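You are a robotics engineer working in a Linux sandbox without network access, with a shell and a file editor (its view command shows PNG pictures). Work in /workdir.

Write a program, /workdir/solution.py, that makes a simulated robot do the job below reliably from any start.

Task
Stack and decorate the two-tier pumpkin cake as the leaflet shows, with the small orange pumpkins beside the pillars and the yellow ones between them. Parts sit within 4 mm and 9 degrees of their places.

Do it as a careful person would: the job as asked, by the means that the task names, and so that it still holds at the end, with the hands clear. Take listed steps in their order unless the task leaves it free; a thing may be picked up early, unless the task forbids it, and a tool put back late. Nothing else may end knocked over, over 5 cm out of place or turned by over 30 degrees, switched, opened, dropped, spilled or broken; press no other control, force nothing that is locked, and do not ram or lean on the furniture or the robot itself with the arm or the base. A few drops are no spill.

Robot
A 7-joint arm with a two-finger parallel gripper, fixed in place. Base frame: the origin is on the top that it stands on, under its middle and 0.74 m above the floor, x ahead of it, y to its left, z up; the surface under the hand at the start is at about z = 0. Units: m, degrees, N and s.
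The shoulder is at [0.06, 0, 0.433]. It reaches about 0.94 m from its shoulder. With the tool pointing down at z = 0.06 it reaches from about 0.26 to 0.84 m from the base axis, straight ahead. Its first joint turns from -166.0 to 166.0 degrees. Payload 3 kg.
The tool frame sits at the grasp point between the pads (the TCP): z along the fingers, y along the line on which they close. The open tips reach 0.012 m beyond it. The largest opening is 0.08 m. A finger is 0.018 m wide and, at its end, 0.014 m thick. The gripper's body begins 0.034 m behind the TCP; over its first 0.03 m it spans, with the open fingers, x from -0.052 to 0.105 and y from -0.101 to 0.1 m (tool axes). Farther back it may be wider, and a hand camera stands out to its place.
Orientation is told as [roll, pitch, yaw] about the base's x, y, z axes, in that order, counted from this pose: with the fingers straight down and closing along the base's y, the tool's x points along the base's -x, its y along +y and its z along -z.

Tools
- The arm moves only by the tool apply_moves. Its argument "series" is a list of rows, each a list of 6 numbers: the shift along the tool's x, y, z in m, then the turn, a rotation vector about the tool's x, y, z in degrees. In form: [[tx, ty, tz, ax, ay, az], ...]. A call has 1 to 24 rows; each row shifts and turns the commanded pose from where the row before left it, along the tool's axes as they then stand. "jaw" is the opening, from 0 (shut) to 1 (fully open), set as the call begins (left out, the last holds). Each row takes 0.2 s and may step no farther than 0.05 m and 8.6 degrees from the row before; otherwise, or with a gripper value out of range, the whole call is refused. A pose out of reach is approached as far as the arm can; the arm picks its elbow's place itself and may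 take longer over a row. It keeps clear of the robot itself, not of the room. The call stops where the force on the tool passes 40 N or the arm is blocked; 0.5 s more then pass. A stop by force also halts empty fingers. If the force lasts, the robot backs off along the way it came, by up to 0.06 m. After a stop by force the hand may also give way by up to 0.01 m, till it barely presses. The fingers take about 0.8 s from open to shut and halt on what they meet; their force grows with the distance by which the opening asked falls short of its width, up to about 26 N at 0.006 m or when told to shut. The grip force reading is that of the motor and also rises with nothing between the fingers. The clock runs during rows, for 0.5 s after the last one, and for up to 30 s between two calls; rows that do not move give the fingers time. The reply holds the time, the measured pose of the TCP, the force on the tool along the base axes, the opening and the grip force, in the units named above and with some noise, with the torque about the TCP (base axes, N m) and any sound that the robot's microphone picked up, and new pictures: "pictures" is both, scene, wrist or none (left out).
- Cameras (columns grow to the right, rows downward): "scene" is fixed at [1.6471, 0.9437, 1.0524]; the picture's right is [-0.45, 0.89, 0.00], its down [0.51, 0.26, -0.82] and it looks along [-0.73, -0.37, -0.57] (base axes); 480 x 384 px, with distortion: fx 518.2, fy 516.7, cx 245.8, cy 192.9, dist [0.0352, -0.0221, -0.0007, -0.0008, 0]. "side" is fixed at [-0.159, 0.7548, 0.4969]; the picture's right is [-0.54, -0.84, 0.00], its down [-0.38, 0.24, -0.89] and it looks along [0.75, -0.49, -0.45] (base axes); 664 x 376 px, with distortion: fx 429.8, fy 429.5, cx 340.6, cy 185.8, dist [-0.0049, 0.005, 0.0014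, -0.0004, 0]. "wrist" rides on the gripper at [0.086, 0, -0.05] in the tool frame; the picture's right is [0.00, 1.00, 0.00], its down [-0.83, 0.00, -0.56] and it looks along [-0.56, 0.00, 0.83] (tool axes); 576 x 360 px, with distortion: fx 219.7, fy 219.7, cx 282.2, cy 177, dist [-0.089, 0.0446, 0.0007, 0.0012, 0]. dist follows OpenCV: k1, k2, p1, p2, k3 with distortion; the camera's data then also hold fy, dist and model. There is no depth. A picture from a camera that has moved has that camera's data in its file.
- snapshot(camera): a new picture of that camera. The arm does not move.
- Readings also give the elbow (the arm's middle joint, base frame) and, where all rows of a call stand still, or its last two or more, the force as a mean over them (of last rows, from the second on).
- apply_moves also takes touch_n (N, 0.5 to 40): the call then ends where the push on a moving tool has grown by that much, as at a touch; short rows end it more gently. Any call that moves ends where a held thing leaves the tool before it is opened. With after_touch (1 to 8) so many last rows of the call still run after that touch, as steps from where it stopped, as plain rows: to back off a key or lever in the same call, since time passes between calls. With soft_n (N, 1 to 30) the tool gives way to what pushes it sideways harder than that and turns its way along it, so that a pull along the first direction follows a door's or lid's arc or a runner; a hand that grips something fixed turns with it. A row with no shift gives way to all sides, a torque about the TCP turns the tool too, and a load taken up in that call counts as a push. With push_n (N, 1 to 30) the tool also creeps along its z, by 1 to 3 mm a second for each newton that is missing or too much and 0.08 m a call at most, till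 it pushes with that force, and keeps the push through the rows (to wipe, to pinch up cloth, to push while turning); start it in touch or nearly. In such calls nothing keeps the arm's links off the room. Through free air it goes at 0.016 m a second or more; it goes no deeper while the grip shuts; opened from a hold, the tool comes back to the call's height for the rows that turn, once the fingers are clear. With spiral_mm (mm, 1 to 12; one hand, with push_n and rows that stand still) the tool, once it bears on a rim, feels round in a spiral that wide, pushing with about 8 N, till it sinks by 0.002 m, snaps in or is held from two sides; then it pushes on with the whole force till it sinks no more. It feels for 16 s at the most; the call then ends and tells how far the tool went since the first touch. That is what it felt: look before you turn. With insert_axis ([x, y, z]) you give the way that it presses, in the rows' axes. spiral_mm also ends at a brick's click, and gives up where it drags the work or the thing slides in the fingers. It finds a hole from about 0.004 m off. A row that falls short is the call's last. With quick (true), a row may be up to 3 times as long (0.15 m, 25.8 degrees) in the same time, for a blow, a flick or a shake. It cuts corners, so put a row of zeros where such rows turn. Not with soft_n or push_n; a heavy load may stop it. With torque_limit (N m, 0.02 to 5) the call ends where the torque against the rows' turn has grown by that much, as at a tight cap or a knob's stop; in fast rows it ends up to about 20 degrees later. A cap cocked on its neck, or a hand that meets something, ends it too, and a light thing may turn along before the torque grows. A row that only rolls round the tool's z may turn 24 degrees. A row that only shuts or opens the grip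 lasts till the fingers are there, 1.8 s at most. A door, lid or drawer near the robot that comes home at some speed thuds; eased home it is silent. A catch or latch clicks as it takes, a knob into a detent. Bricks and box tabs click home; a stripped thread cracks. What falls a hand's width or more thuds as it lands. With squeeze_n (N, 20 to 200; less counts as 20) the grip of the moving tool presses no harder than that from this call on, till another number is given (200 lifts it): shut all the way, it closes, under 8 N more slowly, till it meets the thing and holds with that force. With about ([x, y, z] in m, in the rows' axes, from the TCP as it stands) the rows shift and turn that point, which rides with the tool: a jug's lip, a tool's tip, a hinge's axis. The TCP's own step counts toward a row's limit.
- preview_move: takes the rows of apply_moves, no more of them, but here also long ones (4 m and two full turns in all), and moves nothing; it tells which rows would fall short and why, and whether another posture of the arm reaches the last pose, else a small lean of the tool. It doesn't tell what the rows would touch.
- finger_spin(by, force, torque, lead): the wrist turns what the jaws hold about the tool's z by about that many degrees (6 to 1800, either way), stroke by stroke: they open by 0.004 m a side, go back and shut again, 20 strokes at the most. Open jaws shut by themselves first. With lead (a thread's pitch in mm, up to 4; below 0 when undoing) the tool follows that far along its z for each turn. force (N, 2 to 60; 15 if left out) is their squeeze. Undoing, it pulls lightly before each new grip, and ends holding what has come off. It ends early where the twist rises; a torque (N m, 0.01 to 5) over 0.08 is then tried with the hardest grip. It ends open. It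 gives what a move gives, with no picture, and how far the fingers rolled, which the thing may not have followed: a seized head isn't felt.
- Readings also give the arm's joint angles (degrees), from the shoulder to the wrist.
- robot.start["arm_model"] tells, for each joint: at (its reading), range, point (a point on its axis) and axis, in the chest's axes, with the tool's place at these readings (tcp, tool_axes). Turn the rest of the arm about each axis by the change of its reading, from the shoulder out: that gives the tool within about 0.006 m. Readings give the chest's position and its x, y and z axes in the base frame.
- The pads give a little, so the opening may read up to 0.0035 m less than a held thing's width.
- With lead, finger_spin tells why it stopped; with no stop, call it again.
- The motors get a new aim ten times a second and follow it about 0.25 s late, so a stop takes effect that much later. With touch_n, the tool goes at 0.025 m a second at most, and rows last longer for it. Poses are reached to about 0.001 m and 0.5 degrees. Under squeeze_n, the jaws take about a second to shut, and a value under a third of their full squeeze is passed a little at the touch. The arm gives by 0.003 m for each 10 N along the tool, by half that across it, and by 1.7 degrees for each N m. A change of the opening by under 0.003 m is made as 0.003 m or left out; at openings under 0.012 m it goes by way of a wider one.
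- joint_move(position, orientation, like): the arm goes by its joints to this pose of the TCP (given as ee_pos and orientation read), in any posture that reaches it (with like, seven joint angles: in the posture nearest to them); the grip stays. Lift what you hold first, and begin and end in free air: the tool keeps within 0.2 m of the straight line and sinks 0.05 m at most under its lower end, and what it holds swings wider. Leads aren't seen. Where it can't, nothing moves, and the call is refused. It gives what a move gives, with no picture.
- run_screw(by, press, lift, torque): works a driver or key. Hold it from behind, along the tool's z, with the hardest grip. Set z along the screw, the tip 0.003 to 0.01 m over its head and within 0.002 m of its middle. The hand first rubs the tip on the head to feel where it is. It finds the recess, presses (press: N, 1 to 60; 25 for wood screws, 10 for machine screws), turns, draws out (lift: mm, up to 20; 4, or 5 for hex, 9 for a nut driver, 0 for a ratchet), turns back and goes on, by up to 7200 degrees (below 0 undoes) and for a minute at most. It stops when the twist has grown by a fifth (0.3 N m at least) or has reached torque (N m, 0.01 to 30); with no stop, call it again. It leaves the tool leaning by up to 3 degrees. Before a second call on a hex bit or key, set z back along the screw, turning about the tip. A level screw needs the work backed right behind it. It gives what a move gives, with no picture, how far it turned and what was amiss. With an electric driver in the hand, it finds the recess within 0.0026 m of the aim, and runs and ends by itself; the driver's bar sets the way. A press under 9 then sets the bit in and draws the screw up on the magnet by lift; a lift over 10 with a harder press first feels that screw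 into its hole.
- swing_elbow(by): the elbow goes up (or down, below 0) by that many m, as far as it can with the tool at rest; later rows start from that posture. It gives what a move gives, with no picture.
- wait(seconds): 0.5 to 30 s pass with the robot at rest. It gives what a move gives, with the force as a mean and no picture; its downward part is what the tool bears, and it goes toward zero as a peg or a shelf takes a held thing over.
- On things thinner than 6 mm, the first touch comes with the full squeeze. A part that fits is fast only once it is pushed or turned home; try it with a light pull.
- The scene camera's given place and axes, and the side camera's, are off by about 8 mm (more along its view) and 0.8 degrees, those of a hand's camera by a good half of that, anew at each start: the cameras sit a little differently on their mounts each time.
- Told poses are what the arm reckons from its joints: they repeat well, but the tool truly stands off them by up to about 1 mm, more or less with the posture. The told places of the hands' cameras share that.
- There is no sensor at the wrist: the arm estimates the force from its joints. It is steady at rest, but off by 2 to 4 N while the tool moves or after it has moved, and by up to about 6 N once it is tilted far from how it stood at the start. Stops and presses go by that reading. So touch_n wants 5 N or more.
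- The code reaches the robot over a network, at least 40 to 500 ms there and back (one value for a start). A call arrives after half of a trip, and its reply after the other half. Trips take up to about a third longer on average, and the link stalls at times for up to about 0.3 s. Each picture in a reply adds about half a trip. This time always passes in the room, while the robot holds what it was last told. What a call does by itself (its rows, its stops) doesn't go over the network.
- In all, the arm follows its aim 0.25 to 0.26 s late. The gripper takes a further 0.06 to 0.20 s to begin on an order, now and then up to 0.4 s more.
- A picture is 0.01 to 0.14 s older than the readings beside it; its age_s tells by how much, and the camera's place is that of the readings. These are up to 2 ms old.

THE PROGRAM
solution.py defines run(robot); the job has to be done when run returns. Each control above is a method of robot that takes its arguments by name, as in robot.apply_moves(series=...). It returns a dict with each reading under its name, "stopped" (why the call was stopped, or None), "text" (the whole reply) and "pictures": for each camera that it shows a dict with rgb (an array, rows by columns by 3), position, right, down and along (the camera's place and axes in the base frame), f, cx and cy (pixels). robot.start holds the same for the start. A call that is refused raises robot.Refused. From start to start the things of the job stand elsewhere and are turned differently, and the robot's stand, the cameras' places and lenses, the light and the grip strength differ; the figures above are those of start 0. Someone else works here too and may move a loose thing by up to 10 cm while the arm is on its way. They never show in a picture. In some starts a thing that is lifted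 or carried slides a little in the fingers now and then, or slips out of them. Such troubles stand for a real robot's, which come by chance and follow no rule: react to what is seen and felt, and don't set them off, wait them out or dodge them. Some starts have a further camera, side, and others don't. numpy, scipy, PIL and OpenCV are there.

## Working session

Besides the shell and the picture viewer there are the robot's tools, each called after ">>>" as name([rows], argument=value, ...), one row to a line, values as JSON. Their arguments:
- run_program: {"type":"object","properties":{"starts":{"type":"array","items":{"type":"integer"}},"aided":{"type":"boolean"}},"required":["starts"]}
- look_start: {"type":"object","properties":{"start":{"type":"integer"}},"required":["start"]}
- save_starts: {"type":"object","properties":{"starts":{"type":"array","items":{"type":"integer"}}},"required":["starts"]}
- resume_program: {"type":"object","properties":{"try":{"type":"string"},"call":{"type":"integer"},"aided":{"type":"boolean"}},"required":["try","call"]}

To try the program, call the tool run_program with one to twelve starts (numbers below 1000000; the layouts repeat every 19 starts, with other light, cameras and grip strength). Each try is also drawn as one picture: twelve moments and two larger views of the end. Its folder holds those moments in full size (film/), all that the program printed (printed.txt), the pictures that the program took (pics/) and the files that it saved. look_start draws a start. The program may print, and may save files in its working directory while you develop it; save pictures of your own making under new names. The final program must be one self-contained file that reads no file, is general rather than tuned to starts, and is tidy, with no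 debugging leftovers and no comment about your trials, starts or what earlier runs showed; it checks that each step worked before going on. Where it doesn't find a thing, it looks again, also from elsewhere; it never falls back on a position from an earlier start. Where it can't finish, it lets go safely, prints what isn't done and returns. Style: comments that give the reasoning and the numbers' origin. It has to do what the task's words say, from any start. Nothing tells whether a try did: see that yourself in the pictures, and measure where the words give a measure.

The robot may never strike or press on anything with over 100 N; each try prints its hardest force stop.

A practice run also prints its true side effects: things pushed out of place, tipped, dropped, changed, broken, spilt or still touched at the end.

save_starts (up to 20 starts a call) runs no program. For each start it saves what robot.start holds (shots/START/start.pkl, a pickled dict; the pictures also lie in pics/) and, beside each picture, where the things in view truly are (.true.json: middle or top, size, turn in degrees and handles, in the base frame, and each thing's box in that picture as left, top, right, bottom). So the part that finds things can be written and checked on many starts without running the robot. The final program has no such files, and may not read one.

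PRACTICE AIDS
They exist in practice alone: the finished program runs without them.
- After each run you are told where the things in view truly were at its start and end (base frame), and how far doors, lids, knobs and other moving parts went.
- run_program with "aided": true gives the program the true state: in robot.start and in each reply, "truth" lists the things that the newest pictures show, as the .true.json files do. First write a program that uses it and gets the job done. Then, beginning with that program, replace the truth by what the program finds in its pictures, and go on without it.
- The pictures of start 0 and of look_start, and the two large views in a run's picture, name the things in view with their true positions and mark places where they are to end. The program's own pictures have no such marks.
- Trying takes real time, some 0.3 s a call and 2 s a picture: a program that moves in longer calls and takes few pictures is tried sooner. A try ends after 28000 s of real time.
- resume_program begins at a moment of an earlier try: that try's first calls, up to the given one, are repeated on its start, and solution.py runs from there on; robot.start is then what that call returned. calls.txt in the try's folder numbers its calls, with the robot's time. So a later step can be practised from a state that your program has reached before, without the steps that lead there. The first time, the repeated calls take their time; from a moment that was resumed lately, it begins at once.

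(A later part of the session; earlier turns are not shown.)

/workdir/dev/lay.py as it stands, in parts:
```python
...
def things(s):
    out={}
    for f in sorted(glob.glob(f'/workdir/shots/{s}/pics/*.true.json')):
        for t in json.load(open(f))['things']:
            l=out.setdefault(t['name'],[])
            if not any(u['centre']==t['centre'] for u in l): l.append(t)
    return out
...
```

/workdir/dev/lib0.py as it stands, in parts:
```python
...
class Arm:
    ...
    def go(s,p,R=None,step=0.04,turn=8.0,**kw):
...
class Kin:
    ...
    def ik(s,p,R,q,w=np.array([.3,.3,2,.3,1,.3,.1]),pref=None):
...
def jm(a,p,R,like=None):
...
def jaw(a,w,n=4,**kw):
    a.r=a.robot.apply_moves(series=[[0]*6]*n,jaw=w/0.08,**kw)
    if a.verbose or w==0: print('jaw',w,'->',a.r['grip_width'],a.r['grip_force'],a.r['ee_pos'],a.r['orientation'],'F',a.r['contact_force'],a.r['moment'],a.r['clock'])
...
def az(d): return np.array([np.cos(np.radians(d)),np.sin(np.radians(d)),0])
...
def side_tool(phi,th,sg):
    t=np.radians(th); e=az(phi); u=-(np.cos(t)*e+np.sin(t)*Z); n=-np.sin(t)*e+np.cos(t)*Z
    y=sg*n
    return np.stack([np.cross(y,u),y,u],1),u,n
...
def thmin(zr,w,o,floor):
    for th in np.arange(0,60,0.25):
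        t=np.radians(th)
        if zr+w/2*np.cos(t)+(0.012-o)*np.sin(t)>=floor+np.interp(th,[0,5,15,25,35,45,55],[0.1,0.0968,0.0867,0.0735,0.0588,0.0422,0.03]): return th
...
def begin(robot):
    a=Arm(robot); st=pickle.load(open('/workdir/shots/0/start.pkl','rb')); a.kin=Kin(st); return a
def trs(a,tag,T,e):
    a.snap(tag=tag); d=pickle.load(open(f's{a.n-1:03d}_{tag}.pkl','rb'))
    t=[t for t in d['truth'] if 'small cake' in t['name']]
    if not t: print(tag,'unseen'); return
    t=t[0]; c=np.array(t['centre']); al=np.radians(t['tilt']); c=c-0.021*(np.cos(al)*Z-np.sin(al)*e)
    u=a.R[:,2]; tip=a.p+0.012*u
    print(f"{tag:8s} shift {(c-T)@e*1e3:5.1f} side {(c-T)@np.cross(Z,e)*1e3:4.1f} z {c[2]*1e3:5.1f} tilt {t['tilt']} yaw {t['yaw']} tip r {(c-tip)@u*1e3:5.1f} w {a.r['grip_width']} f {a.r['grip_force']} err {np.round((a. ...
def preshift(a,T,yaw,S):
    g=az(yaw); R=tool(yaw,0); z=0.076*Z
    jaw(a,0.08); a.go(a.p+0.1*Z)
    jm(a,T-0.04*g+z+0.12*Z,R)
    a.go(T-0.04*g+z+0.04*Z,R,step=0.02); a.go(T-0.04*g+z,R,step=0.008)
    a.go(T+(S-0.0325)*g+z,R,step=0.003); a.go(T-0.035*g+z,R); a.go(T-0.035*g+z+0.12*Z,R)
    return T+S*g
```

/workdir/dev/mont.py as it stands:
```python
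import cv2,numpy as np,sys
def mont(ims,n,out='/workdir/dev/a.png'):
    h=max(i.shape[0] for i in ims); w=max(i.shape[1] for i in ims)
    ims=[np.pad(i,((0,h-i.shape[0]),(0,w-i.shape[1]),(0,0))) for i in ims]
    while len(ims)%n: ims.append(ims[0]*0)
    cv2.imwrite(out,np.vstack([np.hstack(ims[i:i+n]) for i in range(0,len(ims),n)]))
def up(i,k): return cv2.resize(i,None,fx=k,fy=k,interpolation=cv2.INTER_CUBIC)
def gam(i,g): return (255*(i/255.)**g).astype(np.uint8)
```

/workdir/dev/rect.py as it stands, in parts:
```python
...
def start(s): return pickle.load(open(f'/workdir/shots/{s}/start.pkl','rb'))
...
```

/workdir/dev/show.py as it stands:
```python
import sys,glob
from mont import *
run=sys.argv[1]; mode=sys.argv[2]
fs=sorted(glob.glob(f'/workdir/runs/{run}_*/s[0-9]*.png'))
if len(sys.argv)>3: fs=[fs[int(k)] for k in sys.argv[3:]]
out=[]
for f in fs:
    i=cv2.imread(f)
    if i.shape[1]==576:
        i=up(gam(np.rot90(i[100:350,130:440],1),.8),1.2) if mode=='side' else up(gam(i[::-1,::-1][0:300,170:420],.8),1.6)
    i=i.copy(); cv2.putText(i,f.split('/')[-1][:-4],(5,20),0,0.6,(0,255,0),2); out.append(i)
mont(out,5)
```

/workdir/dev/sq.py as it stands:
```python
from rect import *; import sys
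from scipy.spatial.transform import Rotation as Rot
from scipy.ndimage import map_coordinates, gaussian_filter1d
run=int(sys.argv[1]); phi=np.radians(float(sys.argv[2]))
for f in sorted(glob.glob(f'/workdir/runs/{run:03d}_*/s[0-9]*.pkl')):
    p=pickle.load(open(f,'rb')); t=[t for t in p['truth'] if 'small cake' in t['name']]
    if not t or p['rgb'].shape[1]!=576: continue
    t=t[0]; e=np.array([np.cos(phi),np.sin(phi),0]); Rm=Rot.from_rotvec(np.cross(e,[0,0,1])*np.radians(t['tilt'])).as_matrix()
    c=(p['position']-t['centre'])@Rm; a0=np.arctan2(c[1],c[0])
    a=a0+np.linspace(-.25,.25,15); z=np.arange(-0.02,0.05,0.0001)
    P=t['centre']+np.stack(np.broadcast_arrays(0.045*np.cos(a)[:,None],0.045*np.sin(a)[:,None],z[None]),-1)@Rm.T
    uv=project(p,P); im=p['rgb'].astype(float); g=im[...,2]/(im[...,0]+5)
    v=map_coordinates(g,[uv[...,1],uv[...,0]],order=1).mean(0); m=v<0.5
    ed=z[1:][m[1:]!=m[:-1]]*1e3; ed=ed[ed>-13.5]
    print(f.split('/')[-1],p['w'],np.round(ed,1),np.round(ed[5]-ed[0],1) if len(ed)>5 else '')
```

View /workdir/dev/a.png

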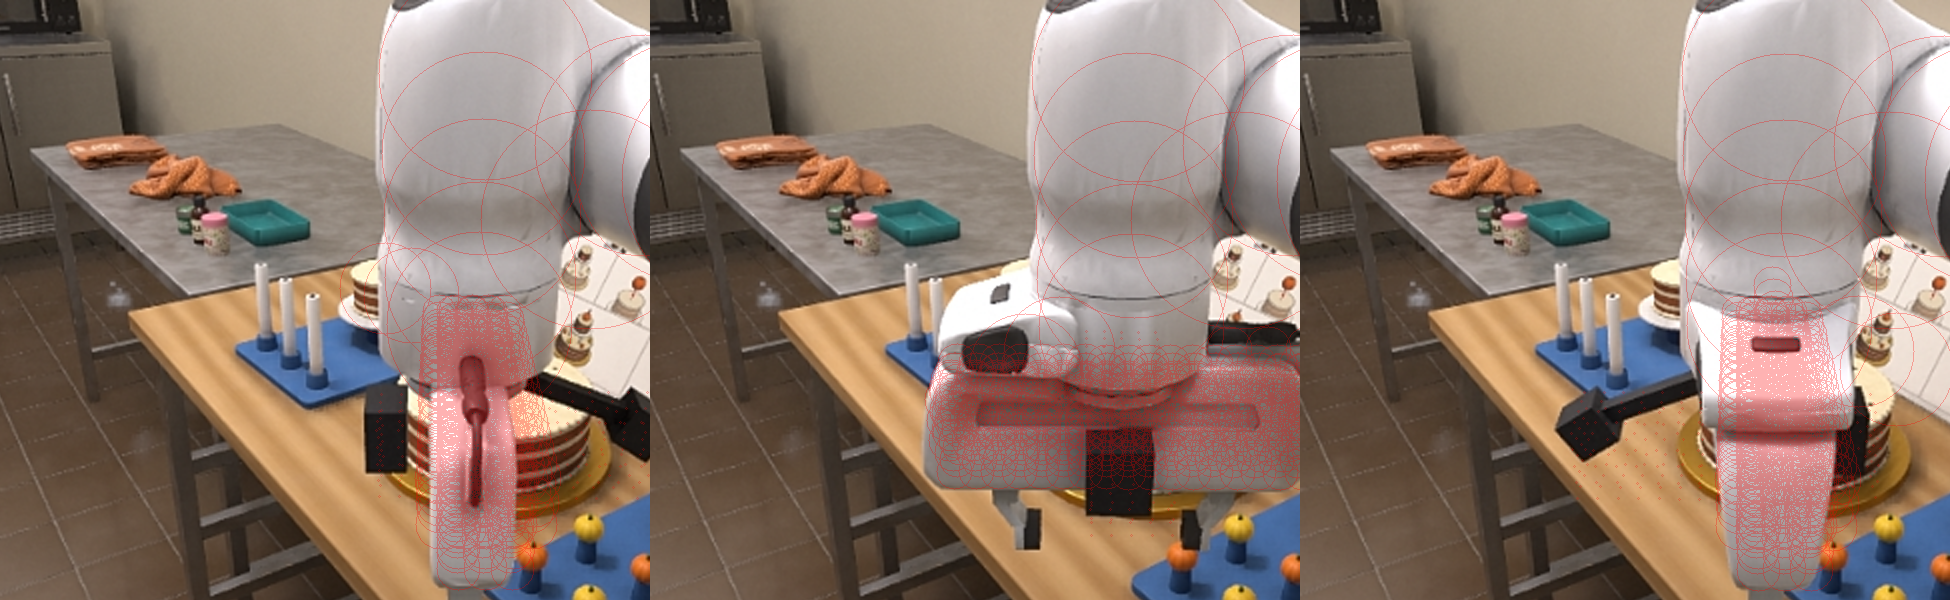

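```bash
cd /workdir/dev; cat > flat.py <<'E'
from rect import *; from body import *; from lay import things
def flat_tool(phi,th,roll=0):
    t=np.radians(th); e=az(phi); u=-(np.cos(t)*e+np.sin(t)*Z); n=-np.sin(t)*e+np.cos(t)*Z
    return np.stack([n,np.cross(u,n),u],1)@Rot.from_euler('z',roll,degrees=True).as_matrix()
def cyl(S,c,r,top):
    dr=np.hypot(S[:,0]-c[0],S[:,1]-c[1])-r; dz=S[:,2]-top
    return (np.hypot(np.maximum(dr,0),np.maximum(dz,0))+np.minimum(np.maximum(dr,dz),0)-S[:,3]).min()
def cake_clear(S,C,cy):
    d=[cyl(S,C,0.102,0.078),cyl(S,C,0.125,0.012)]
    d.append(min(cyl(S,C+0.081*az(cy+30+60*i),0.0125,0.1) for i in range(6)))
    d.append(min(cyl(S,C+0.045*az(cy+30+120*i),0.008,0.127) for i in range(3)))
    return d
def lay(s):
    t=things(s); C=t['large cake tier'][0]; T=t['small cake tier'][0]
    return np.array(C['centre'])*[1,1,0],C['yaw']%360-180,np.array(T['centre'])*[1,1,0],T['yaw']%360-180
if __name__=='__main__':
  for s in range(19):
    k=Kin(start(s)); C,cy,T,by=lay(s); d=C-T
    line=f"{s:2d} d {np.linalg.norm(d):.3f} dir {(np.degrees(np.arctan2(d[1],d[0]))-by)%360:.0f} by {by-cy:3.0f}|"
    for ph in (115,130,150):
        for th,z in ((23,0.047),(17,0.062),(25,0.075)):
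            R=flat_tool(ph+by,th); p=T+0.045*az(150+by)+z*Z
            if z<0.05: p=p+0.035*az(ph+by)
            q=k.ik(p,R,np.array([31+cy,50,0,88,-100,56,-30.]),w=np.array([0,0,2,0,0,0,0]))
            if q is None: line+='   --   '; continue
            S=arm(k,q); line+=f" {min(cake_clear(S,C,cy))*1e3:4.0f}/{(S[:,2]-S[:,3]).min()*1e3:2.0f}"
        line+='|'
    print(line,None if q is None else np.round(q))
E
python flat.py
```

```text
 0 d 0.296 dir 168 by   3|    6/13   -0/23   18/43|  -16/13  -30/23    2/43|  -28/13  -24/23   10/43| [  28.   58.   -0.   94. -110.   52.  -29.]
 1 d 0.311 dir 171 by   5|   22/13   10/23   32/43|   -8/13  -19/23    7/43|  -12/13   -9/23   20/43| [ -26.   58.   -0.   94. -120.   47.  -27.]
 2 d 0.269 dir 181 by  -5|   16/13   15/23   16/43|  -11/13   -7/23    5/43|  -28/13  -18/23    6/43| [ 33.  59.  -0.  91. -96.  58. -33.]
 3 d 0.272 dir 170 by   5|   -9/13   -6/23    5/43|  -28/13  -18/23    4/43|  -32/13  -27/23   -1/43| [  30.   56.   -0.   98. -110.   52.  -27.]
 4 d 0.298 dir 179 by   0|   32/13   19/23   39/43|   -4/13   -2/23   15/43|  -19/13  -24/23    7/43| [  31.   61.   -0.   87. -101.   54.  -35.]
 5 d 0.313 dir 171 by   1|   14/13    3/23   25/43|  -14/13  -26/23    0/43|  -12/13   -9/23   23/43| [  27.   60.   -0.   89. -106.   52.  -33.]
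 6 d 0.285 dir 172 by   3|    9/13    5/23   17/43|  -20/13  -19/23    4/43|  -22/13  -15/23   11/43| [  30.   58.   -0.   94. -107.   53.  -30.]
 7 d 0.293 dir 165 by  11|   -5/13   -2/23   11/43|  -22/13  -27/23    5/43|  -39/13  -31/23    5/43| [  28.   57.   -0.   96. -118.   49.  -27.]
 8 d 0.270 dir 182 by  -6|   18/13   17/23   18/43|   -9/13   -6/23    6/43|  -28/13  -19/23    7/43| [ 33.  60.  -0.  91. -95.  58. -33.]Traceback (most recent call last):
  File "/workdir/dev/flat.py", line 18, in <module>
    k=Kin(start(s)); C,cy,T,by=lay(s); d=C-T
                               ~~~^^^
  File "/workdir/dev/flat.py", line 14, in lay
    t=things(s); C=t['large cake tier'][0]; T=t['small cake tier'][0]
                   ~^^^^^^^^^^^^^^^^^^^
KeyError: 'large cake tier'
```

```bash
cd /workdir; tail -32 runs/031_start0/calls.txt | head -18; cat dev/lib0.py > solution.py; cat >> solution.py <<'E'
def run(robot):
    a=begin(robot)
    T=np.array([0.757,0.209,0]); phi=131; sg=1; e=az(phi); g=0.0019
    C=preshift(a,T,150,0.022); sh=(C-T)@e
    def pose(al,w,o,th=None,drop=0,slip=0):
        al=np.radians(al); L=0.098+sh-slip
        rim=C+(-0.03-sh+L*np.cos(al))*e+(0.052+L*np.sin(al)-drop)*Z
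        th=th or max(np.degrees(al),thmin(rim[2],w,o,0.0135)); print('    th',th)
        R,u,n=side_tool(phi,th,sg)
        return rim+w/2*n-(0.012-o)*u,R
    o=0.0165
    p,R=pose(0,0.08,o,28,drop=0.002); u=R[:,2]
    jm(a,p-0.022*u+0.12*Z,R,like=np.array([31,50,0,88,-86,56,-129.]))
    a.go(p-0.022*u+0.02*Z,R,step=0.02); a.go(p-0.022*u,R,step=0.004); a.go(p,R,step=0.004); trs(a,'in',C,e)
    a.go(*pose(5,0.08,o,15),step=0.003,turn=2); trs(a,'a5',C,e)
    a.go(*pose(14,0.08,o,14),step=0.003,turn=2); trs(a,'a14',C,e)
    for w in (0.07,0.06,0.05,0.042,0.034,0.026,0.018,0.011):
        a.go(*pose(14,w,o),step=0.01,turn=5,jaw=w/0.08); trs(a,f'w{w}',C,e)
    a.go(*pose(14,0.007,o),step=0.01,turn=5,jaw=g/0.08);  jaw(a,g,2); trs(a,'g',C,e)
    for al,w,th in ((18,0.005,None),(21,0.004,21),(25,0.004,18),(30,0.005,15)):
        a.go(*pose(al,w,o,th),step=0.002,turn=1); trs(a,f'a{al}',C,e)
    p,R=a.cmd
    a.go(p+0.03*Z,side_tool(phi,8,sg)[0],step=0.005,turn=2); trs(a,'lift30',C,e)
    a.go(p+0.12*Z,side_tool(phi,0,sg)[0],step=0.006,turn=2); a.r=robot.wait(seconds=1); trs(a,'level',C,e)
    a.r=robot.wait(seconds=20); trs(a,'later',C,e)
E
```

```text
150 168.2 s apply_moves
151 169.9 s apply_moves
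152 174.9 s joint_move
153 176.6 s apply_moves
154 178.3 s apply_moves
155 181.0 s apply_moves
156 181.9 s apply_moves
157 183.3 s apply_moves
158 185.9 s joint_move
159 187.6 s apply_moves
160 189.5 s apply_moves
161 191.4 s apply_moves
162 191.6 s snapshot
163 194.0 s apply_moves
164 194.2 s snapshot
165 195.5 s apply_moves
166 195.7 s snapshot
167 197.1 s apply_moves
```

>>> resume_program(try="006_start0", call=149, aided=true)

```text
start 0: the program ran to its end; ended at 250 s after 51 calls; force stops 0; side effects: none; picture: runs/037_start0/film.png
truly, at the start (base frame, m): cake pillar middle [0.684, 0.355, 0.07], turned -177.0 degrees; cake pillar middle [0.749, 0.358, 0.07], turned -177.0 degrees; cake pillar middle [0.814, 0.362, 0.07], turned -177.0 degrees; small sugar pumpkin middle [0.262, 0.37, 0.036], turned -178.0 degrees; small sugar pumpkin middle [0.198, 0.368, 0.036], turned -178.0 degrees; small sugar pumpkin middle [0.2, 0.303, 0.036], turned -178.0 degrees; small sugar pumpkin middle [0.265, 0.305, 0.036], turned -178.0 degrees; small sugar pumpkin middle [0.133, 0.365, 0.036], turned -178.0 degrees; small sugar pumpkin middle [0.135, 0.3, 0.036], turned -178.0 degrees; small cake tier middle [0.757, 0.209, 0.073], turned -177.0 degrees; large sugar pumpkin middle [0.244, 0.21, 0.041], turned -178.0 degrees; cinnamon stick middle [0.159, 0.206, 0.032], turned -178.0 degrees; cake leaflet middle [0.465, -0.025, 0.133], turned 180.0 degrees; large cake tier middle [0.465, 0.255, 0.039], turned -180.0 degrees
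truly, at the end (base frame, m): cake pillar middle [0.504, 0.278, 0.07], turned -177.0 degrees; cake pillar middle [0.464, 0.21, 0.07], turned -177.0 degrees; cake pillar middle [0.426, 0.277, 0.07], turned -175.0 degrees; small sugar pumpkin middle [0.262, 0.37, 0.036], turned -178.0 degrees; small sugar pumpkin middle [0.198, 0.368, 0.036], turned -178.0 degrees; small sugar pumpkin middle [0.2, 0.303, 0.036], turned -178.0 degrees; small sugar pumpkin middle [0.265, 0.305, 0.036], turned -178.0 degrees; small sugar pumpkin middle [0.133, 0.365, 0.036], turned -178.0 degrees; small sugar pumpkin middle [0.135, 0.3, 0.036], turned -178.0 degrees; small cake tier middle [0.75, 0.203, 0.073], turned -177.0 degrees; large sugar pumpkin middle [0.244, 0.21, 0.041], turned -178.0 degrees; cinnamon stick middle [0.159, 0.206, 0.032], turned -178.0 degrees; tier board middle [0.755, 0.243, 0.026], turned -177.0 degrees; large cake tier middle [0.465, 0.255, 0.039], turned 180.0 degrees; cake leaflet middle [0.465, -0.025, 0.133], turned 180.0 degrees
2 -0.9] F [0.2, 0.9, 0.9] t 174.9 None
    th 28
jm [0.6955 0.2688 0.2135] err [ 0.4 -0.2  0.1] deg [-0.1  0.1 -0.1] like [  33.   45.    2.   94.  -76.   67. -136.] q [33.8, 44.8, 1.8, 94.0, -75.5, 66.6, -135.8] fk err [-0.5  0.1 -0.3] F [2.1, -5.3, -0.6] t 185.9 None
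in       shift   0.6 side  0.7 z  52.0 tilt 0 yaw -176.0 tip r  41.3 w 0.0796 f 0.1 err [ 0.2 -0.6 -0.4] []
    th 15
a5       shift  -2.5 side  1.1 z  56.1 tilt 5 yaw -176.0 tip r  52.4 w 0.0799 f 0.4 err [ 0.3 -0.4  0.1] []
    th 14
a14      shift  -4.7 side  2.1 z  63.7 tilt 15 yaw -175.0 tip r  54.5 w 0.0799 f 1.2 err [ 0.  -0.4  0. ] []
    th 14.0
w0.07    shift  -5.7 side  1.3 z  63.6 tilt 14 yaw -176.0 tip r  55.1 w 0.0702 f 1.0 err [ 0.6 -0.4 -0.3] []
    th 14.0
w0.06    shift  -6.1 side  2.0 z  63.7 tilt 15 yaw -175.0 tip r  55.2 w 0.0605 f 0.0 err [ 0.3 -1.1  0.1] []
    th 14.0
w0.05    shift  -6.1 side  2.0 z  63.7 tilt 15 yaw -175.0 tip r  55.1 w 0.0504 f 0.5 err [ 0.7 -0.9  0.4] []
    th 15.5
w0.042   shift  -7.5 side  1.9 z  62.7 tilt 15 yaw -176.0 tip r  57.3 w 0.0418 f 0.6 err [ 0.3 -0.1  0. ] []
    th 18.75
w0.034   shift  -8.6 side  2.6 z  62.6 tilt 14 yaw -176.0 tip r  57.4 w 0.0338 f 0.5 err [ 0.8 -0.8 -0.2] []
    th 22.0
w0.026   shift -10.0 side  2.5 z  61.6 tilt 14 yaw -176.0 tip r  59.5 w 0.0259 f 0.3 err [ 0.1 -0.2  0.1] []
    th 25.25
w0.018   shift -12.5 side  3.0 z  60.5 tilt 13 yaw -176.0 tip r  61.5 w 0.0184 f 0.1 err [ 0.5 -0.3  0.4] []
    th 27.5
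w0.011   shift -20.7 side  2.1 z  52.0 tilt 0 yaw -177.0 tip r  71.8 w 0.0112 f 0.0 err [ 0.2 -0.7  0.1] []
    th 28.75
g        shift -20.7 side  2.1 z  52.0 tilt 0 yaw -177.0 tip r  71.6 w 0.0025 f 0.1 err [ 0.1 -0.8  0.4] []
    th 23.5
a18      shift -20.7 side  2.1 z  52.0 tilt 0 yaw -177.0 tip r  73.9 w 0.0025 f 0.1 err [ 0.1 -0.5  0.3] []
    th 21
a21      shift -20.7 side  2.1 z  52.0 tilt 0 yaw -177.0 tip r  74.1 w 0.0025 f 0.1 err [ 0.2 -0.3  0.3] []
    th 18
a25      shift -20.7 side  2.1 z  52.0 tilt 0 yaw -177.0 tip r  72.2 w 0.0025 f 0.0 err [ 0.3 -0.9  0.7] []
    th 15
a30      shift -20.7 side  2.1 z  52.0 tilt 0 yaw -177.0 tip r  68.9 w 0.0025 f 0.1 err [ 0.3 -0.3  0.6] []
lift30   shift -20.7 side  2.1 z  52.0 tilt 0 yaw -177.0 tip r  67.3 w 0.0025 f 0.0 err [1.  0.1 0.3] []
level    shift -20.7 side  2.1 z  52.0 tilt 0 yaw -177.0 tip r  54.3 w 0.0025 f 0.1 err [ 0.7 -0.9 -0.3] []
later    shift -20.7 side  2.1 z  52.0 tilt 0 yaw -177.0 tip r  54.3 w 0.0025 f 0.0 err [ 0.7 -0.9 -0.3] []
```

```bash
cd /workdir/dev; python sq.py 37 131
```

```text
s000_in.pkl 0.0796 [-7.5 -1.3  3.4 14.5 19.2 27.5] 35.0
s001_a5.pkl 0.0799 [-6.5 -0.3  4.6 15.9 20.7 29.2] 35.7
s002_a14.pkl 0.0799 [-5.1  1.2  6.1 17.4 22.2 30.8] 35.9
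s003_w0.07.pkl 0.0702 [-5.2  1.   5.9 17.1 21.9 30.2] 35.4
s004_w0.06.pkl 0.0605 [-5.9  0.4  5.2 16.5 21.3 29.7] 35.6
s005_w0.05.pkl 0.0504 [-6.1  0.1  4.9 16.1 20.9 29.4] 35.5
s006_w0.042.pkl 0.0418 [-5.7  0.5  5.4 16.7 21.5 30. ] 35.7
s007_w0.034.pkl 0.0338 [-6.6 -0.4  4.4 15.6 20.3 28.7] 35.3
s008_w0.026.pkl 0.0259 [-6.7 -0.5  4.4 15.5 20.3 28.7] 35.4
s009_w0.018.pkl 0.0184 [-7.2 -1.   3.8 15.1 19.9 28.3] 35.5
s010_w0.011.pkl 0.0112 [-8.4 -2.2  2.7 13.9 18.9 27.3] 35.7
s011_g.pkl 0.0025 [-8.7 -2.5  2.4 13.6 18.6 27. ] 35.7
s012_a18.pkl 0.0025 [-7.8 -1.5  3.3 14.6 19.5 27.9] 35.7
s013_a21.pkl 0.0025 [-7.3 -1.1  3.7 15.  19.9 28.3] 35.6
s014_a25.pkl 0.0025 [-6.9 -0.6  4.3 15.5 20.4 28.8] 35.7
s015_a30.pkl 0.0025 [-5.9  0.4  5.2 16.5 21.4 29.8] 35.7
s016_lift30.pkl 0.0025 [-3.9  2.4  7.2 18.5 23.5 31.9] 35.8
s017_level.pkl 0.0025 [26.9 27.6 35.9] 
s018_later.pkl 0.0025 [26.9 27.6 35.9] 
```

```bash
cd /workdir; cat dev/lib0.py > solution.py; cat >> solution.py <<'E'
def run(robot):
    a=begin(robot)
    T=np.array([0.757,0.209,0]); phi=151; sg=1; e=az(phi); floor=0.0135; C=T
    def pose(al,s,w,o,th=None):
        al=np.radians(al); L=0.098-s
        rim=T+(-0.03+L*np.cos(al))*e+(0.052+L*np.sin(al))*Z
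        th=th or thmin(rim[2],w,o,floor); print('   th',th)
        R,u,n=side_tool(phi,th,sg)
        return rim+w/2*n-(0.012-o)*u,R
    a.go(*pose(25,-0.005,0.004,0.011,24),step=0.01,turn=2); trs(a,'down',C,e)
    a.go(*pose(22,-0.005,0.02,0.011,24),jaw=0.03/0.08); trs(a,'open',C,e)
    a.go(*pose(0,-0.005,0.07,0.011,32),jaw=0.07/0.08,step=0.01); trs(a,'set',C,e)
    a.go(a.p+0.02*e+0.005*Z);a.go(a.p+0.1*Z); a.r=robot.wait(seconds=5); trs(a,'away',C,e)
E
```

```text
(no output)
```

>>> resume_program(try="033_start0", call=183, aided=true)

```text
start 0: the program ran to its end; ended at 228 s after 10 calls; force stops 0; side effects: none; picture: runs/038_start0/film.png
truly, at the start (base frame, m): cake pillar middle [0.684, 0.355, 0.07], turned -177.0 degrees; cake pillar middle [0.749, 0.358, 0.07], turned -177.0 degrees; cake pillar middle [0.814, 0.362, 0.07], turned -177.0 degrees; small sugar pumpkin middle [0.262, 0.37, 0.036], turned -178.0 degrees; small sugar pumpkin middle [0.198, 0.368, 0.036], turned -178.0 degrees; small sugar pumpkin middle [0.2, 0.303, 0.036], turned -178.0 degrees; small sugar pumpkin middle [0.265, 0.305, 0.036], turned -178.0 degrees; small sugar pumpkin middle [0.133, 0.365, 0.036], turned -178.0 degrees; small sugar pumpkin middle [0.135, 0.3, 0.036], turned -178.0 degrees; small cake tier middle [0.757, 0.209, 0.073], turned -177.0 degrees; large sugar pumpkin middle [0.244, 0.21, 0.041], turned -178.0 degrees; cinnamon stick middle [0.159, 0.206, 0.032], turned -178.0 degrees; cake leaflet middle [0.465, -0.025, 0.133], turned 180.0 degrees; large cake tier middle [0.465, 0.255, 0.039], turned -180.0 degrees
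truly, at the end (base frame, m): cake pillar middle [0.501, 0.278, 0.07], turned -177.0 degrees; cake pillar middle [0.463, 0.211, 0.07], turned -174.0 degrees; cake pillar middle [0.424, 0.278, 0.07], turned -171.0 degrees; small sugar pumpkin middle [0.262, 0.37, 0.036], turned -178.0 degrees; small sugar pumpkin middle [0.198, 0.368, 0.036], turned -178.0 degrees; small sugar pumpkin middle [0.2, 0.303, 0.036], turned -178.0 degrees; small sugar pumpkin middle [0.265, 0.305, 0.036], turned -178.0 degrees; small sugar pumpkin middle [0.133, 0.365, 0.036], turned -178.0 degrees; small sugar pumpkin middle [0.135, 0.3, 0.036], turned -178.0 degrees; small cake tier middle [0.774, 0.2, 0.073], turned -176.0 degrees; large sugar pumpkin middle [0.244, 0.21, 0.041], turned -178.0 degrees; cinnamon stick middle [0.159, 0.206, 0.032], turned -178.0 degrees; tier board middle [0.756, 0.243, 0.026], turned -177.0 degrees; large cake tier middle [0.462, 0.255, 0.039], turned -179.0 degrees; cake leaflet middle [0.465, -0.025, 0.133], turned 180.0 degrees
   th 24
go [0.7015 0.2398 0.0978] err mm [ 3.6 -1.5  1.8] deg [ 0.2  0.3 -0.7] F [3.8, -4.4, -1.0] M [0.27, 0.44, 0.13] w 0.0022 25.7 q [  37   54   -8   97 -100   49 -119] t 215.9 None []
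down     shift  -1.1 side  0.0 z  65.1 tilt 26 yaw -175.0 tip r  57.5 w 0.0022 f 25.7 err [ 3.6 -1.5  1.8] []
   th 24
go [0.7025 0.2392 0.1001] err mm [ 2.4 -0.   0.6] deg [ 0.1 -0.9 -0.5] F [5.1, -1.7, -1.1] M [0.18, -0.08, -0.57] w 0.0302 0.0 q [  37   55   -9   97 -101   50 -118] t 217.6 None []
open     shift -16.3 side -0.4 z  52.2 tilt 8 yaw -176.0 tip r  77.5 w 0.0302 f 0.0 err [ 2.4 -0.   0.6] []
   th 32
set      shift -16.3 side -0.4 z  52.2 tilt 8 yaw -176.0 tip r  63.5 w 0.0702 f 0.1 err [ 1.5 -0.4 -0. ] []
go [0.6926 0.2451 0.0872] err mm [ 3.8 -2.   1.9] deg [-0.  -0.4 -0.3] F [11.5, -3.4, 2.0] M [0.49, 0.5, -0.36] w 0.0702 0.0 q [  34   54   -7   98  -98   44 -122] t 220.2 None []
away     shift -16.3 side -0.4 z  52.2 tilt 8 yaw -176.0 tip r 131.1 w 0.0702 f 0.2 err [ 0.  -0.6 -0.2] []
```

```bash
cd /workdir/dev; python sq.py 38 151; python show.py 038 side
```

```text
s000_down.pkl 0.0022 [-9.4 -6.2 -3.3  2.8  5.7 10.4] 19.8
s001_open.pkl 0.0302 [-9.1 -5.  -1.7  5.9  9.3 15.1] 24.2
s002_set.pkl 0.0702 [-10.4  -6.4  -3.    4.6   7.9  13.7] 24.1
s003_away.pkl 0.0702 [-6.5 -2.5  0.9  8.5 11.7 17.5] 24.0
```

View /workdir/dev/a.png

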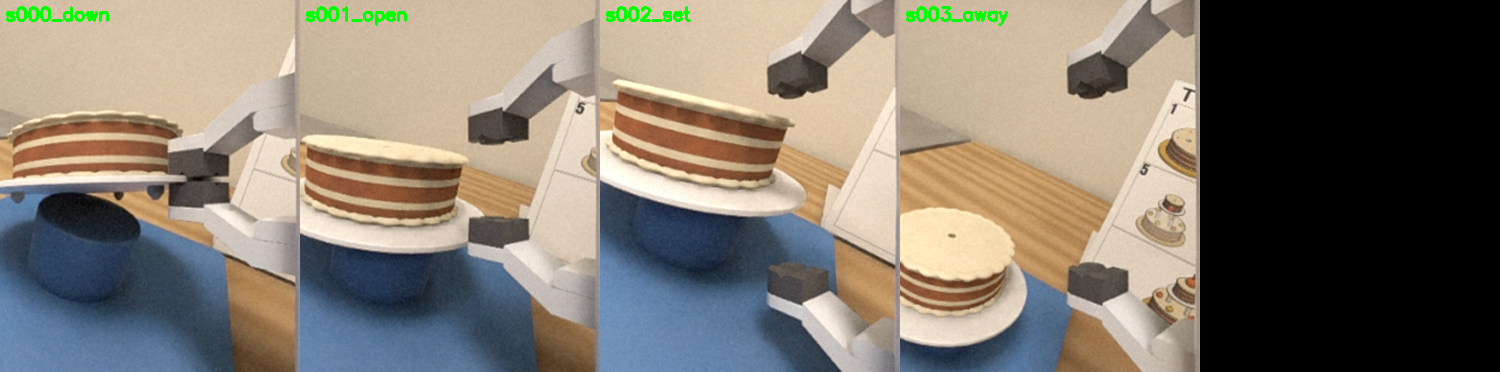

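```bash
cd /workdir; cat dev/lib0.py > solution.py; cat >> solution.py <<'E'
def run(robot):
    a=begin(robot)
    T=np.array([0.757,0.209,0]); phi=151; sg=1; e=az(phi); floor=0.0135; C=T; g=0.0019
    def pose(al,s,w,o,th=None):
        al=np.radians(al); L=0.098-s
        rim=T+(-0.03+L*np.cos(al))*e+(0.052+L*np.sin(al))*Z
        th=th or thmin(rim[2],w,o,floor); print('   th',th)
        R,u,n=side_tool(phi,th,sg)
        return rim+w/2*n-(0.012-o)*u,R
    jaw(a,0.018,1)
    for o in (0.012,0.015,0.018):
        a.go(*pose(7,0.0125,0.018,o),step=0.001,turn=1); trs(a,f'o{o}',C,e); print(a.r['contact_force'])
    a.go(*pose(7,0.0125,0.013,o),step=0.001,turn=1,jaw=g/0.08); jaw(a,g,2); trs(a,'g',C,e)
    for al,w,th in ((12,0.01,None),(17,0.007,None),(21,0.005,None),(24,0.004,24),(27,0.004,21),(31,0.005,18)):
        a.go(*pose(al,0.009,w,0.016,th),step=0.002,turn=1); trs(a,f'a{al}',C,e)
    p,R=a.cmd
    a.go(p+0.02*Z,side_tool(phi,10,sg)[0],step=0.005,turn=2); trs(a,'lift',C,e)
    a.go(p+0.1*Z,side_tool(phi,0,sg)[0],step=0.006,turn=2); a.r=robot.wait(seconds=1); trs(a,'level',C,e)
    a.r=robot.wait(seconds=20); trs(a,'level',C,e)
E
```

```text
(no output)
```

>>> resume_program(try="018_start0", call=161, aided=true)

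```text
start 0: the program ran to its end; ended at 235 s after 29 calls; force stops 0; side effects: cake upper broken; cake upper is still touched; picture: runs/039_start0/film.png
truly, at the start (base frame, m): cake pillar middle [0.684, 0.355, 0.07], turned -177.0 degrees; cake pillar middle [0.749, 0.358, 0.07], turned -177.0 degrees; cake pillar middle [0.814, 0.362, 0.07], turned -177.0 degrees; small sugar pumpkin middle [0.262, 0.37, 0.036], turned -178.0 degrees; small sugar pumpkin middle [0.198, 0.368, 0.036], turned -178.0 degrees; small sugar pumpkin middle [0.2, 0.303, 0.036], turned -178.0 degrees; small sugar pumpkin middle [0.265, 0.305, 0.036], turned -178.0 degrees; small sugar pumpkin middle [0.133, 0.365, 0.036], turned -178.0 degrees; small sugar pumpkin middle [0.135, 0.3, 0.036], turned -178.0 degrees; small cake tier middle [0.757, 0.209, 0.073], turned -177.0 degrees; large sugar pumpkin middle [0.244, 0.21, 0.041], turned -178.0 degrees; cinnamon stick middle [0.159, 0.206, 0.032], turned -178.0 degrees; cake leaflet middle [0.465, -0.025, 0.133], turned 180.0 degrees; large cake tier middle [0.465, 0.255, 0.039], turned -180.0 degrees
truly, at the end (base frame, m): cake pillar middle [0.504, 0.278, 0.07], turned -177.0 degrees; cake pillar middle [0.466, 0.21, 0.07], turned -175.0 degrees; cake pillar middle [0.427, 0.278, 0.07], turned -173.0 degrees; small sugar pumpkin middle [0.262, 0.37, 0.036], turned -178.0 degrees; small sugar pumpkin middle [0.198, 0.368, 0.036], turned -178.0 degrees; small sugar pumpkin middle [0.2, 0.303, 0.036], turned -178.0 degrees; small sugar pumpkin middle [0.265, 0.305, 0.036], turned -178.0 degrees; small sugar pumpkin middle [0.133, 0.365, 0.036], turned -178.0 degrees; small sugar pumpkin middle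 [0.135, 0.3, 0.036], turned -178.0 degrees; small cake tier middle [0.786, 0.192, 0.203], turned -177.0 degrees; large sugar pumpkin middle [0.244, 0.21, 0.041], turned -178.0 degrees; cinnamon stick middle [0.159, 0.206, 0.032], turned -178.0 degrees; tier board middle [0.756, 0.243, 0.026], turned -177.0 degrees; large cake tier middle [0.465, 0.255, 0.039], turned -180.0 degrees; cake leaflet middle [0.465, -0.025, 0.133], turned 180.0 degrees
   th 36.75
o0.012   shift -16.6 side  0.0 z  54.4 tilt 11 yaw -177.0 tip r  50.9 w 0.0187 f 0.9 err [-0.4  0.6  0.4] []
[-1.2, -2.0, 1.1]
   th 38.0
o0.015   shift -19.8 side  0.3 z  53.5 tilt 12 yaw -177.0 tip r  49.9 w 0.0191 f 2.0 err [ 0.5 -0.2  1. ] []
[0.1, -2.7, 3.8]
   th 39.25
go [0.7181 0.2306 0.0656] err mm [0.1 0.6 2. ] deg [-0.2 -0.8 -0.1] F [-1.8, -2.6, 5.8] M [0.02, -0.11, 0.15] w 0.0191 1.8 q [  27   57   -4   92  -95   37 -130] t 191.2 None []
o0.018   shift -22.1 side  0.2 z  52.5 tilt 12 yaw -177.0 tip r  49.7 w 0.0191 f 1.8 err [0.1 0.6 2. ] []
[-1.8, -2.6, 5.8]
   th 40.5
go [0.7167 0.2313 0.0635] err mm [ 2.7 -0.8  4.5] deg [-0.6 -1.4 -0.5] F [1.5, -3.9, 12.7] M [-0.04, -0.28, -0.01] w 0.0086 16.1 q [  27   57   -3   92  -94   37 -131] t 192.8 None []
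g        shift -22.8 side  1.2 z  53.1 tilt 5 yaw -177.0 tip r  48.9 w 0.0083 f 15.4 err [ 2.2 -0.7  4.3] []
   th 35.0
go [0.7125 0.2337 0.0723] err mm [ 1.3 -1.8  0.4] deg [-0.1 -0.8 -0.2] F [2.8, -4.8, -0.8] M [-0.04, -0.26, 0.05] w 0.0061 23.7 q [  30   56   -5   94  -98   41 -125] t 196.0 None []
a12      shift -18.8 side  1.3 z  53.3 tilt 10 yaw -177.0 tip r  54.9 w 0.0061 f 23.7 err [ 1.3 -1.8  0.4] []
   th 30.5
a17      shift -18.2 side  0.8 z  54.6 tilt 14 yaw -176.0 tip r  58.2 w 0.0047 f 12.7 err [ 0.7 -0.4 -0.5] []
   th 27.0
a21      shift -19.1 side  0.7 z  56.0 tilt 18 yaw -176.0 tip r  59.9 w 0.0036 f 8.5 err [ 0.6 -0.1 -1.1] []
   th 24
a24      shift -19.0 side  1.1 z  55.5 tilt 22 yaw -175.0 tip r  61.1 w 0.0025 f 25.2 err [ 0.4  0.1 -0.5] []
   th 21
go [0.7178 0.2307 0.0928] err mm [-1.3  1.  -5. ] deg [ 1.7  2.3 -0.1] F [0.9, -3.4, -1.4] M [0.12, 0.03, -0.05] w 0.0018 25.9 q [  35   57   -8   95 -103   49 -118] t 203.3 stopped in row 1: the held thing left the tool; the commanded pose is now the measured one []
a27      shift -18.7 side  1.1 z  55.7 tilt 23 yaw -175.0 tip r  60.6 w 0.0018 f 25.9 err [0. 0. 0.] []
   th 18
a31      shift -22.8 side  0.9 z  66.8 tilt 24 yaw -175.0 tip r  59.4 w 0.0022 f 26.3 err [-0.2  0.1 -0.6] []
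lift     shift -26.5 side  0.4 z  94.8 tilt 16 yaw -176.0 tip r  59.2 w 0.0022 f 25.5 err [ 0.1  0.2 -0.5] []
level    shift -29.3 side  0.4 z 185.2 tilt 8 yaw -177.0 tip r  59.1 w 0.0025 f 26.1 err [ 0.1  0.2 -0.3] []
level    shift -29.6 side  0.8 z 182.4 tilt 11 yaw -177.0 tip r  59.3 w 0.0022 f 26.3 err [ 0.1  0.2 -0.3] []
```

```bash
cd /workdir/dev; python sq.py 39 151; python show.py 039 side 0 2 3 4 5 7 9 10 11 12
```

```text
s000_o0.012.pkl 0.0187 [-10.2  -4.1   0.7  11.6  16.4  24.7] 34.9
s001_o0.015.pkl 0.0191 [-10.1  -4.4   0.1  10.5  15.   22.7] 32.8
s002_o0.018.pkl 0.0191 [-10.5  -5.2  -1.    8.6  12.8  20. ] 30.5
s003_g.pkl 0.0083 [-12.1  -8.4  -5.5   1.3   4.2   9.4] 21.5
s004_a12.pkl 0.0061 [-9.9 -5.5 -2.   6.1  9.7 15.8] 25.7
s005_a17.pkl 0.0047 [-9.3 -5.  -1.4  6.8 10.4 16.6] 25.9
s006_a21.pkl 0.0036 [-9.5 -5.2 -1.6  6.5 10.1 16.1] 25.6
s007_a24.pkl 0.0025 [-8.6 -5.  -1.8  5.1  8.3 13.6] 22.2
s008_a27.pkl 0.0018 [-9.9 -6.7 -3.9  2.1  4.8  9.4] 19.3
s009_a31.pkl 0.0022 [-9.9 -7.2 -4.4  1.1  3.8  8. ] 17.9
s010_lift.pkl 0.0022 [-8.5 -5.8 -3.1  2.5  5.1  9.5] 18.0
s011_level.pkl 0.0025 [-8.3 -5.9 -3.3  2.1  4.7  8.8] 17.1
s012_level.pkl 0.0022 [-7.6 -6.6 -4.3  0.1  2.4  5.8] 13.4
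```

View /workdir/dev/a.png

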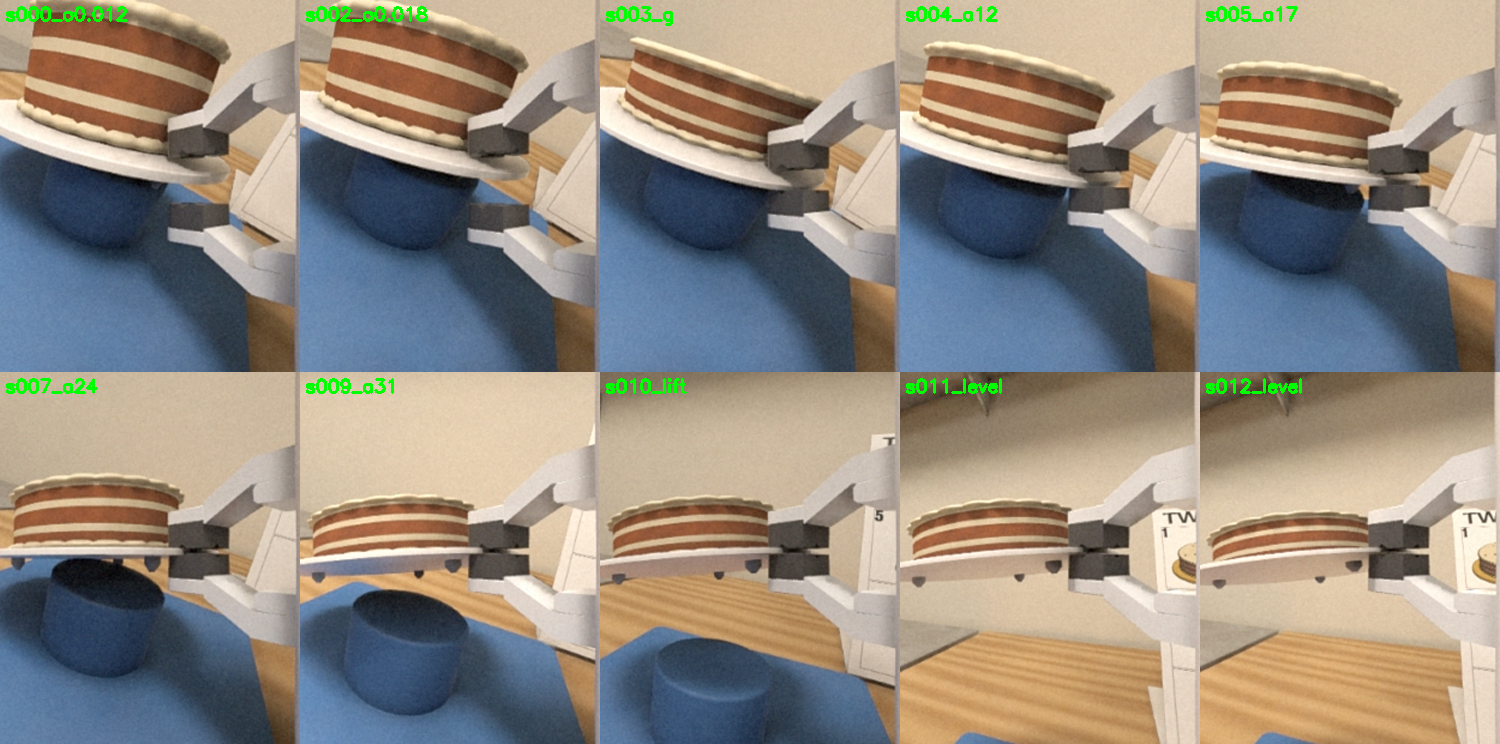

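```bash
cd /workdir; grep -n "" runs/037_start0/calls.txt | sed -n 157,163p; cat dev/lib0.py > solution.py; cat >> solution.py <<'E'
def run(robot):
    a=begin(robot)
    T=np.array([0.757,0.209,0]); phi=131; sg=1; e=az(phi); g=0.004
    C=T+0.022*az(150); sh=(C-T)@e
    def pose(al,w,o,th=None,drop=0,slip=0):
        al=np.radians(al); L=0.098+sh-slip
        rim=C+(-0.03-sh+L*np.cos(al))*e+(0.052+L*np.sin(al)-drop)*Z
        R,u,n=side_tool(phi,th,sg)
        return rim+w/2*n-(0.012-o)*u,R
    o=0.022
    p,R=pose(0,0.08,o,28,drop=0.0); u=R[:,2]
    a.go(p-0.022*u+0.02*Z,R,step=0.02); a.go(p-0.022*u,R,step=0.004); a.go(p,R,step=0.004); trs(a,'in',C,e)
    a.go(*pose(13,0.062,o,14),step=0.007,turn=3.6,jaw=0.062/0.08); trs(a,'a13',C,e)
    jaw(a,g,1); trs(a,'g',C,e)
    p,R=a.cmd
    a.go(p+0.02*Z,R,step=0.005,turn=2); trs(a,'lift20',C,e)
    a.go(p+0.12*Z,side_tool(phi,0,sg)[0],step=0.006,turn=2); a.r=robot.wait(seconds=1); trs(a,'level',C,e)
    a.r=robot.wait(seconds=20); trs(a,'later',C,e)
E
```

```text
157:157 183.3 s apply_moves
158:158 185.9 s joint_move
159:159 187.6 s apply_moves
160:160 189.5 s apply_moves
161:161 191.4 s apply_moves
162:162 191.6 s snapshot
163:163 193.8 s apply_moves
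```

>>> resume_program(try="037_start0", call=158, aided=true)

```text
start 0: the program ran to its end; ended at 225 s after 15 calls; force stops 0; side effects: none; picture: runs/040_start0/film.png
truly, at the start (base frame, m): cake pillar middle [0.684, 0.355, 0.07], turned -177.0 degrees; cake pillar middle [0.749, 0.358, 0.07], turned -177.0 degrees; cake pillar middle [0.814, 0.362, 0.07], turned -177.0 degrees; small sugar pumpkin middle [0.262, 0.37, 0.036], turned -178.0 degrees; small sugar pumpkin middle [0.198, 0.368, 0.036], turned -178.0 degrees; small sugar pumpkin middle [0.2, 0.303, 0.036], turned -178.0 degrees; small sugar pumpkin middle [0.265, 0.305, 0.036], turned -178.0 degrees; small sugar pumpkin middle [0.133, 0.365, 0.036], turned -178.0 degrees; small sugar pumpkin middle [0.135, 0.3, 0.036], turned -178.0 degrees; small cake tier middle [0.757, 0.209, 0.073], turned -177.0 degrees; large sugar pumpkin middle [0.244, 0.21, 0.041], turned -178.0 degrees; cinnamon stick middle [0.159, 0.206, 0.032], turned -178.0 degrees; cake leaflet middle [0.465, -0.025, 0.133], turned 180.0 degrees; large cake tier middle [0.465, 0.255, 0.039], turned -180.0 degrees
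truly, at the end (base frame, m): cake pillar middle [0.504, 0.278, 0.07], turned -177.0 degrees; cake pillar middle [0.464, 0.21, 0.07], turned -177.0 degrees; cake pillar middle [0.426, 0.277, 0.07], turned -175.0 degrees; small sugar pumpkin middle [0.262, 0.37, 0.036], turned -178.0 degrees; small sugar pumpkin middle [0.198, 0.368, 0.036], turned -178.0 degrees; small sugar pumpkin middle [0.2, 0.303, 0.036], turned -178.0 degrees; small sugar pumpkin middle [0.265, 0.305, 0.036], turned -178.0 degrees; small sugar pumpkin middle [0.133, 0.365, 0.036], turned -178.0 degrees; small sugar pumpkin middle [0.135, 0.3, 0.036], turned -178.0 degrees; small cake tier middle [0.692, 0.197, 0.057], turned 145.0 degrees; large sugar pumpkin middle [0.244, 0.21, 0.041], turned -178.0 degrees; cinnamon stick middle [0.159, 0.206, 0.032], turned -178.0 degrees; tier board middle [0.755, 0.243, 0.026], turned -177.0 degrees; large cake tier middle [0.465, 0.255, 0.039], turned 180.0 degrees; cake leaflet middle [0.465, -0.025, 0.133], turned 180.0 degrees
in       shift   7.3 side 21.8 z  56.3 tilt 27 yaw 172.0 tip r  30.6 w 0.0799 f 0.1 err [-0.4  0.7  0.7] []
a13      shift  23.6 side 49.8 z  39.0 tilt 31 yaw 145.0 tip r  27.7 w 0.0619 f 0.1 err [0.5 0.4 0. ] []
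g        shift  23.6 side 49.8 z  39.0 tilt 31 yaw 145.0 tip r  27.6 w 0.0036 f 0.1 err [ 0.4  0.4 -0.3] []
lift20   shift  23.6 side 49.8 z  39.0 tilt 31 yaw 145.0 tip r  32.7 w 0.0036 f 0.2 err [-0.1  0.2 -0.3] []
level    shift  23.6 side 49.8 z  39.0 tilt 31 yaw 145.0 tip r  13.4 w 0.0036 f 0.0 err [-0.2  0.4  0.1] []
later    shift  23.6 side 49.8 z  39.0 tilt 31 yaw 145.0 tip r  13.5 w 0.0036 f 0.1 err [-0.3  0.4  0.1] []
```

```bash
cd /workdir/dev; python sq.py 40 131; python show.py 040 side
```

```text
s000_in.pkl 0.0799 [17.4 25.1 26.3] 
s001_a13.pkl 0.0619 [ 2.7 39.1] 
s002_g.pkl 0.0036 [14.2 36.  38.7] 
s003_lift20.pkl 0.0036 [32.4] 
s004_level.pkl 0.0036 [26.3] 
s005_later.pkl 0.0036 [26.2] 
```

View /workdir/dev/a.png

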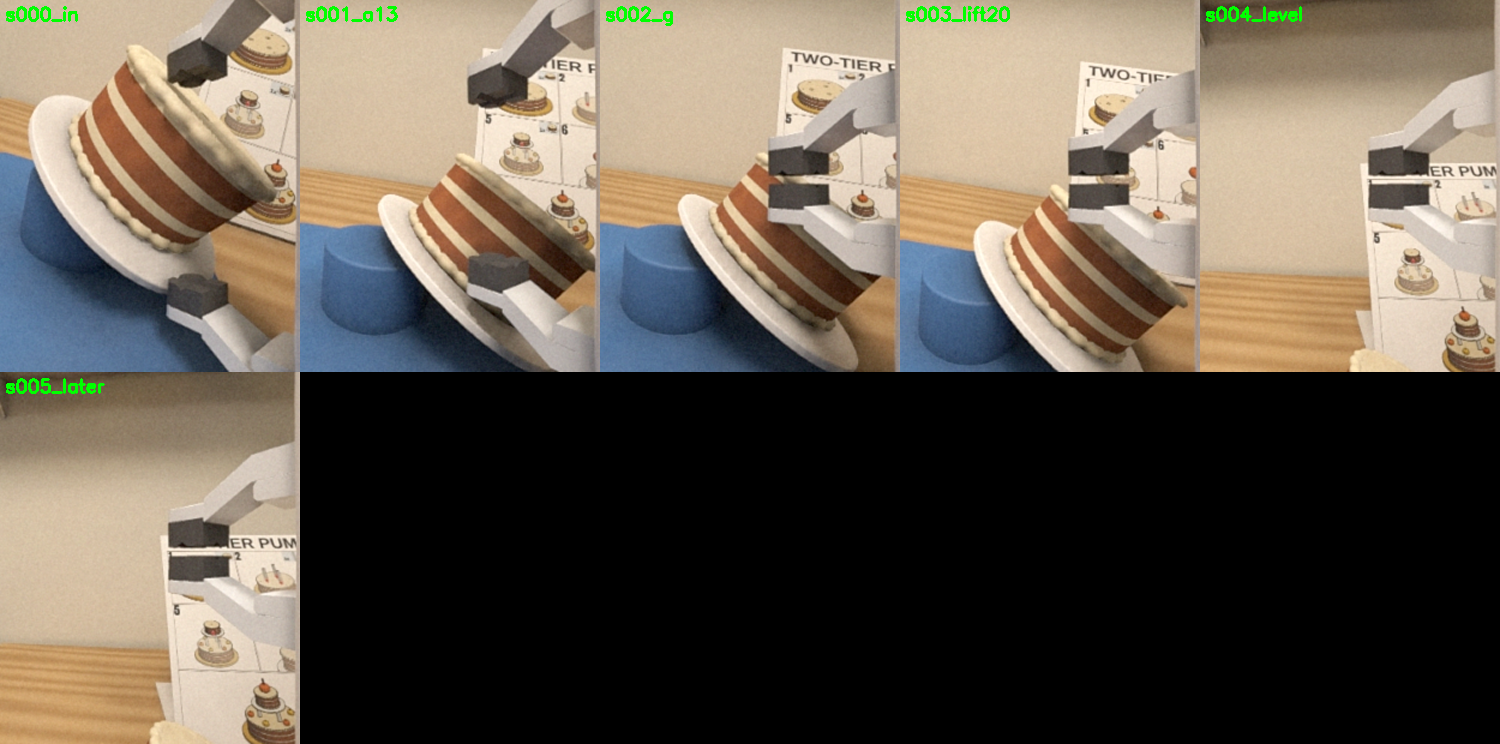

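```bash
cd /workdir; sed -i 's/a.go(p-0.022\*u+0.02\*Z,R,step=0.02); a.go(p-0.022\*u,R,step=0.004)/a.go(p-0.029*u+0.05*Z,R,step=0.02); a.go(p-0.029*u,R,step=0.008)/' solution.py
```

```text
(no output)
```

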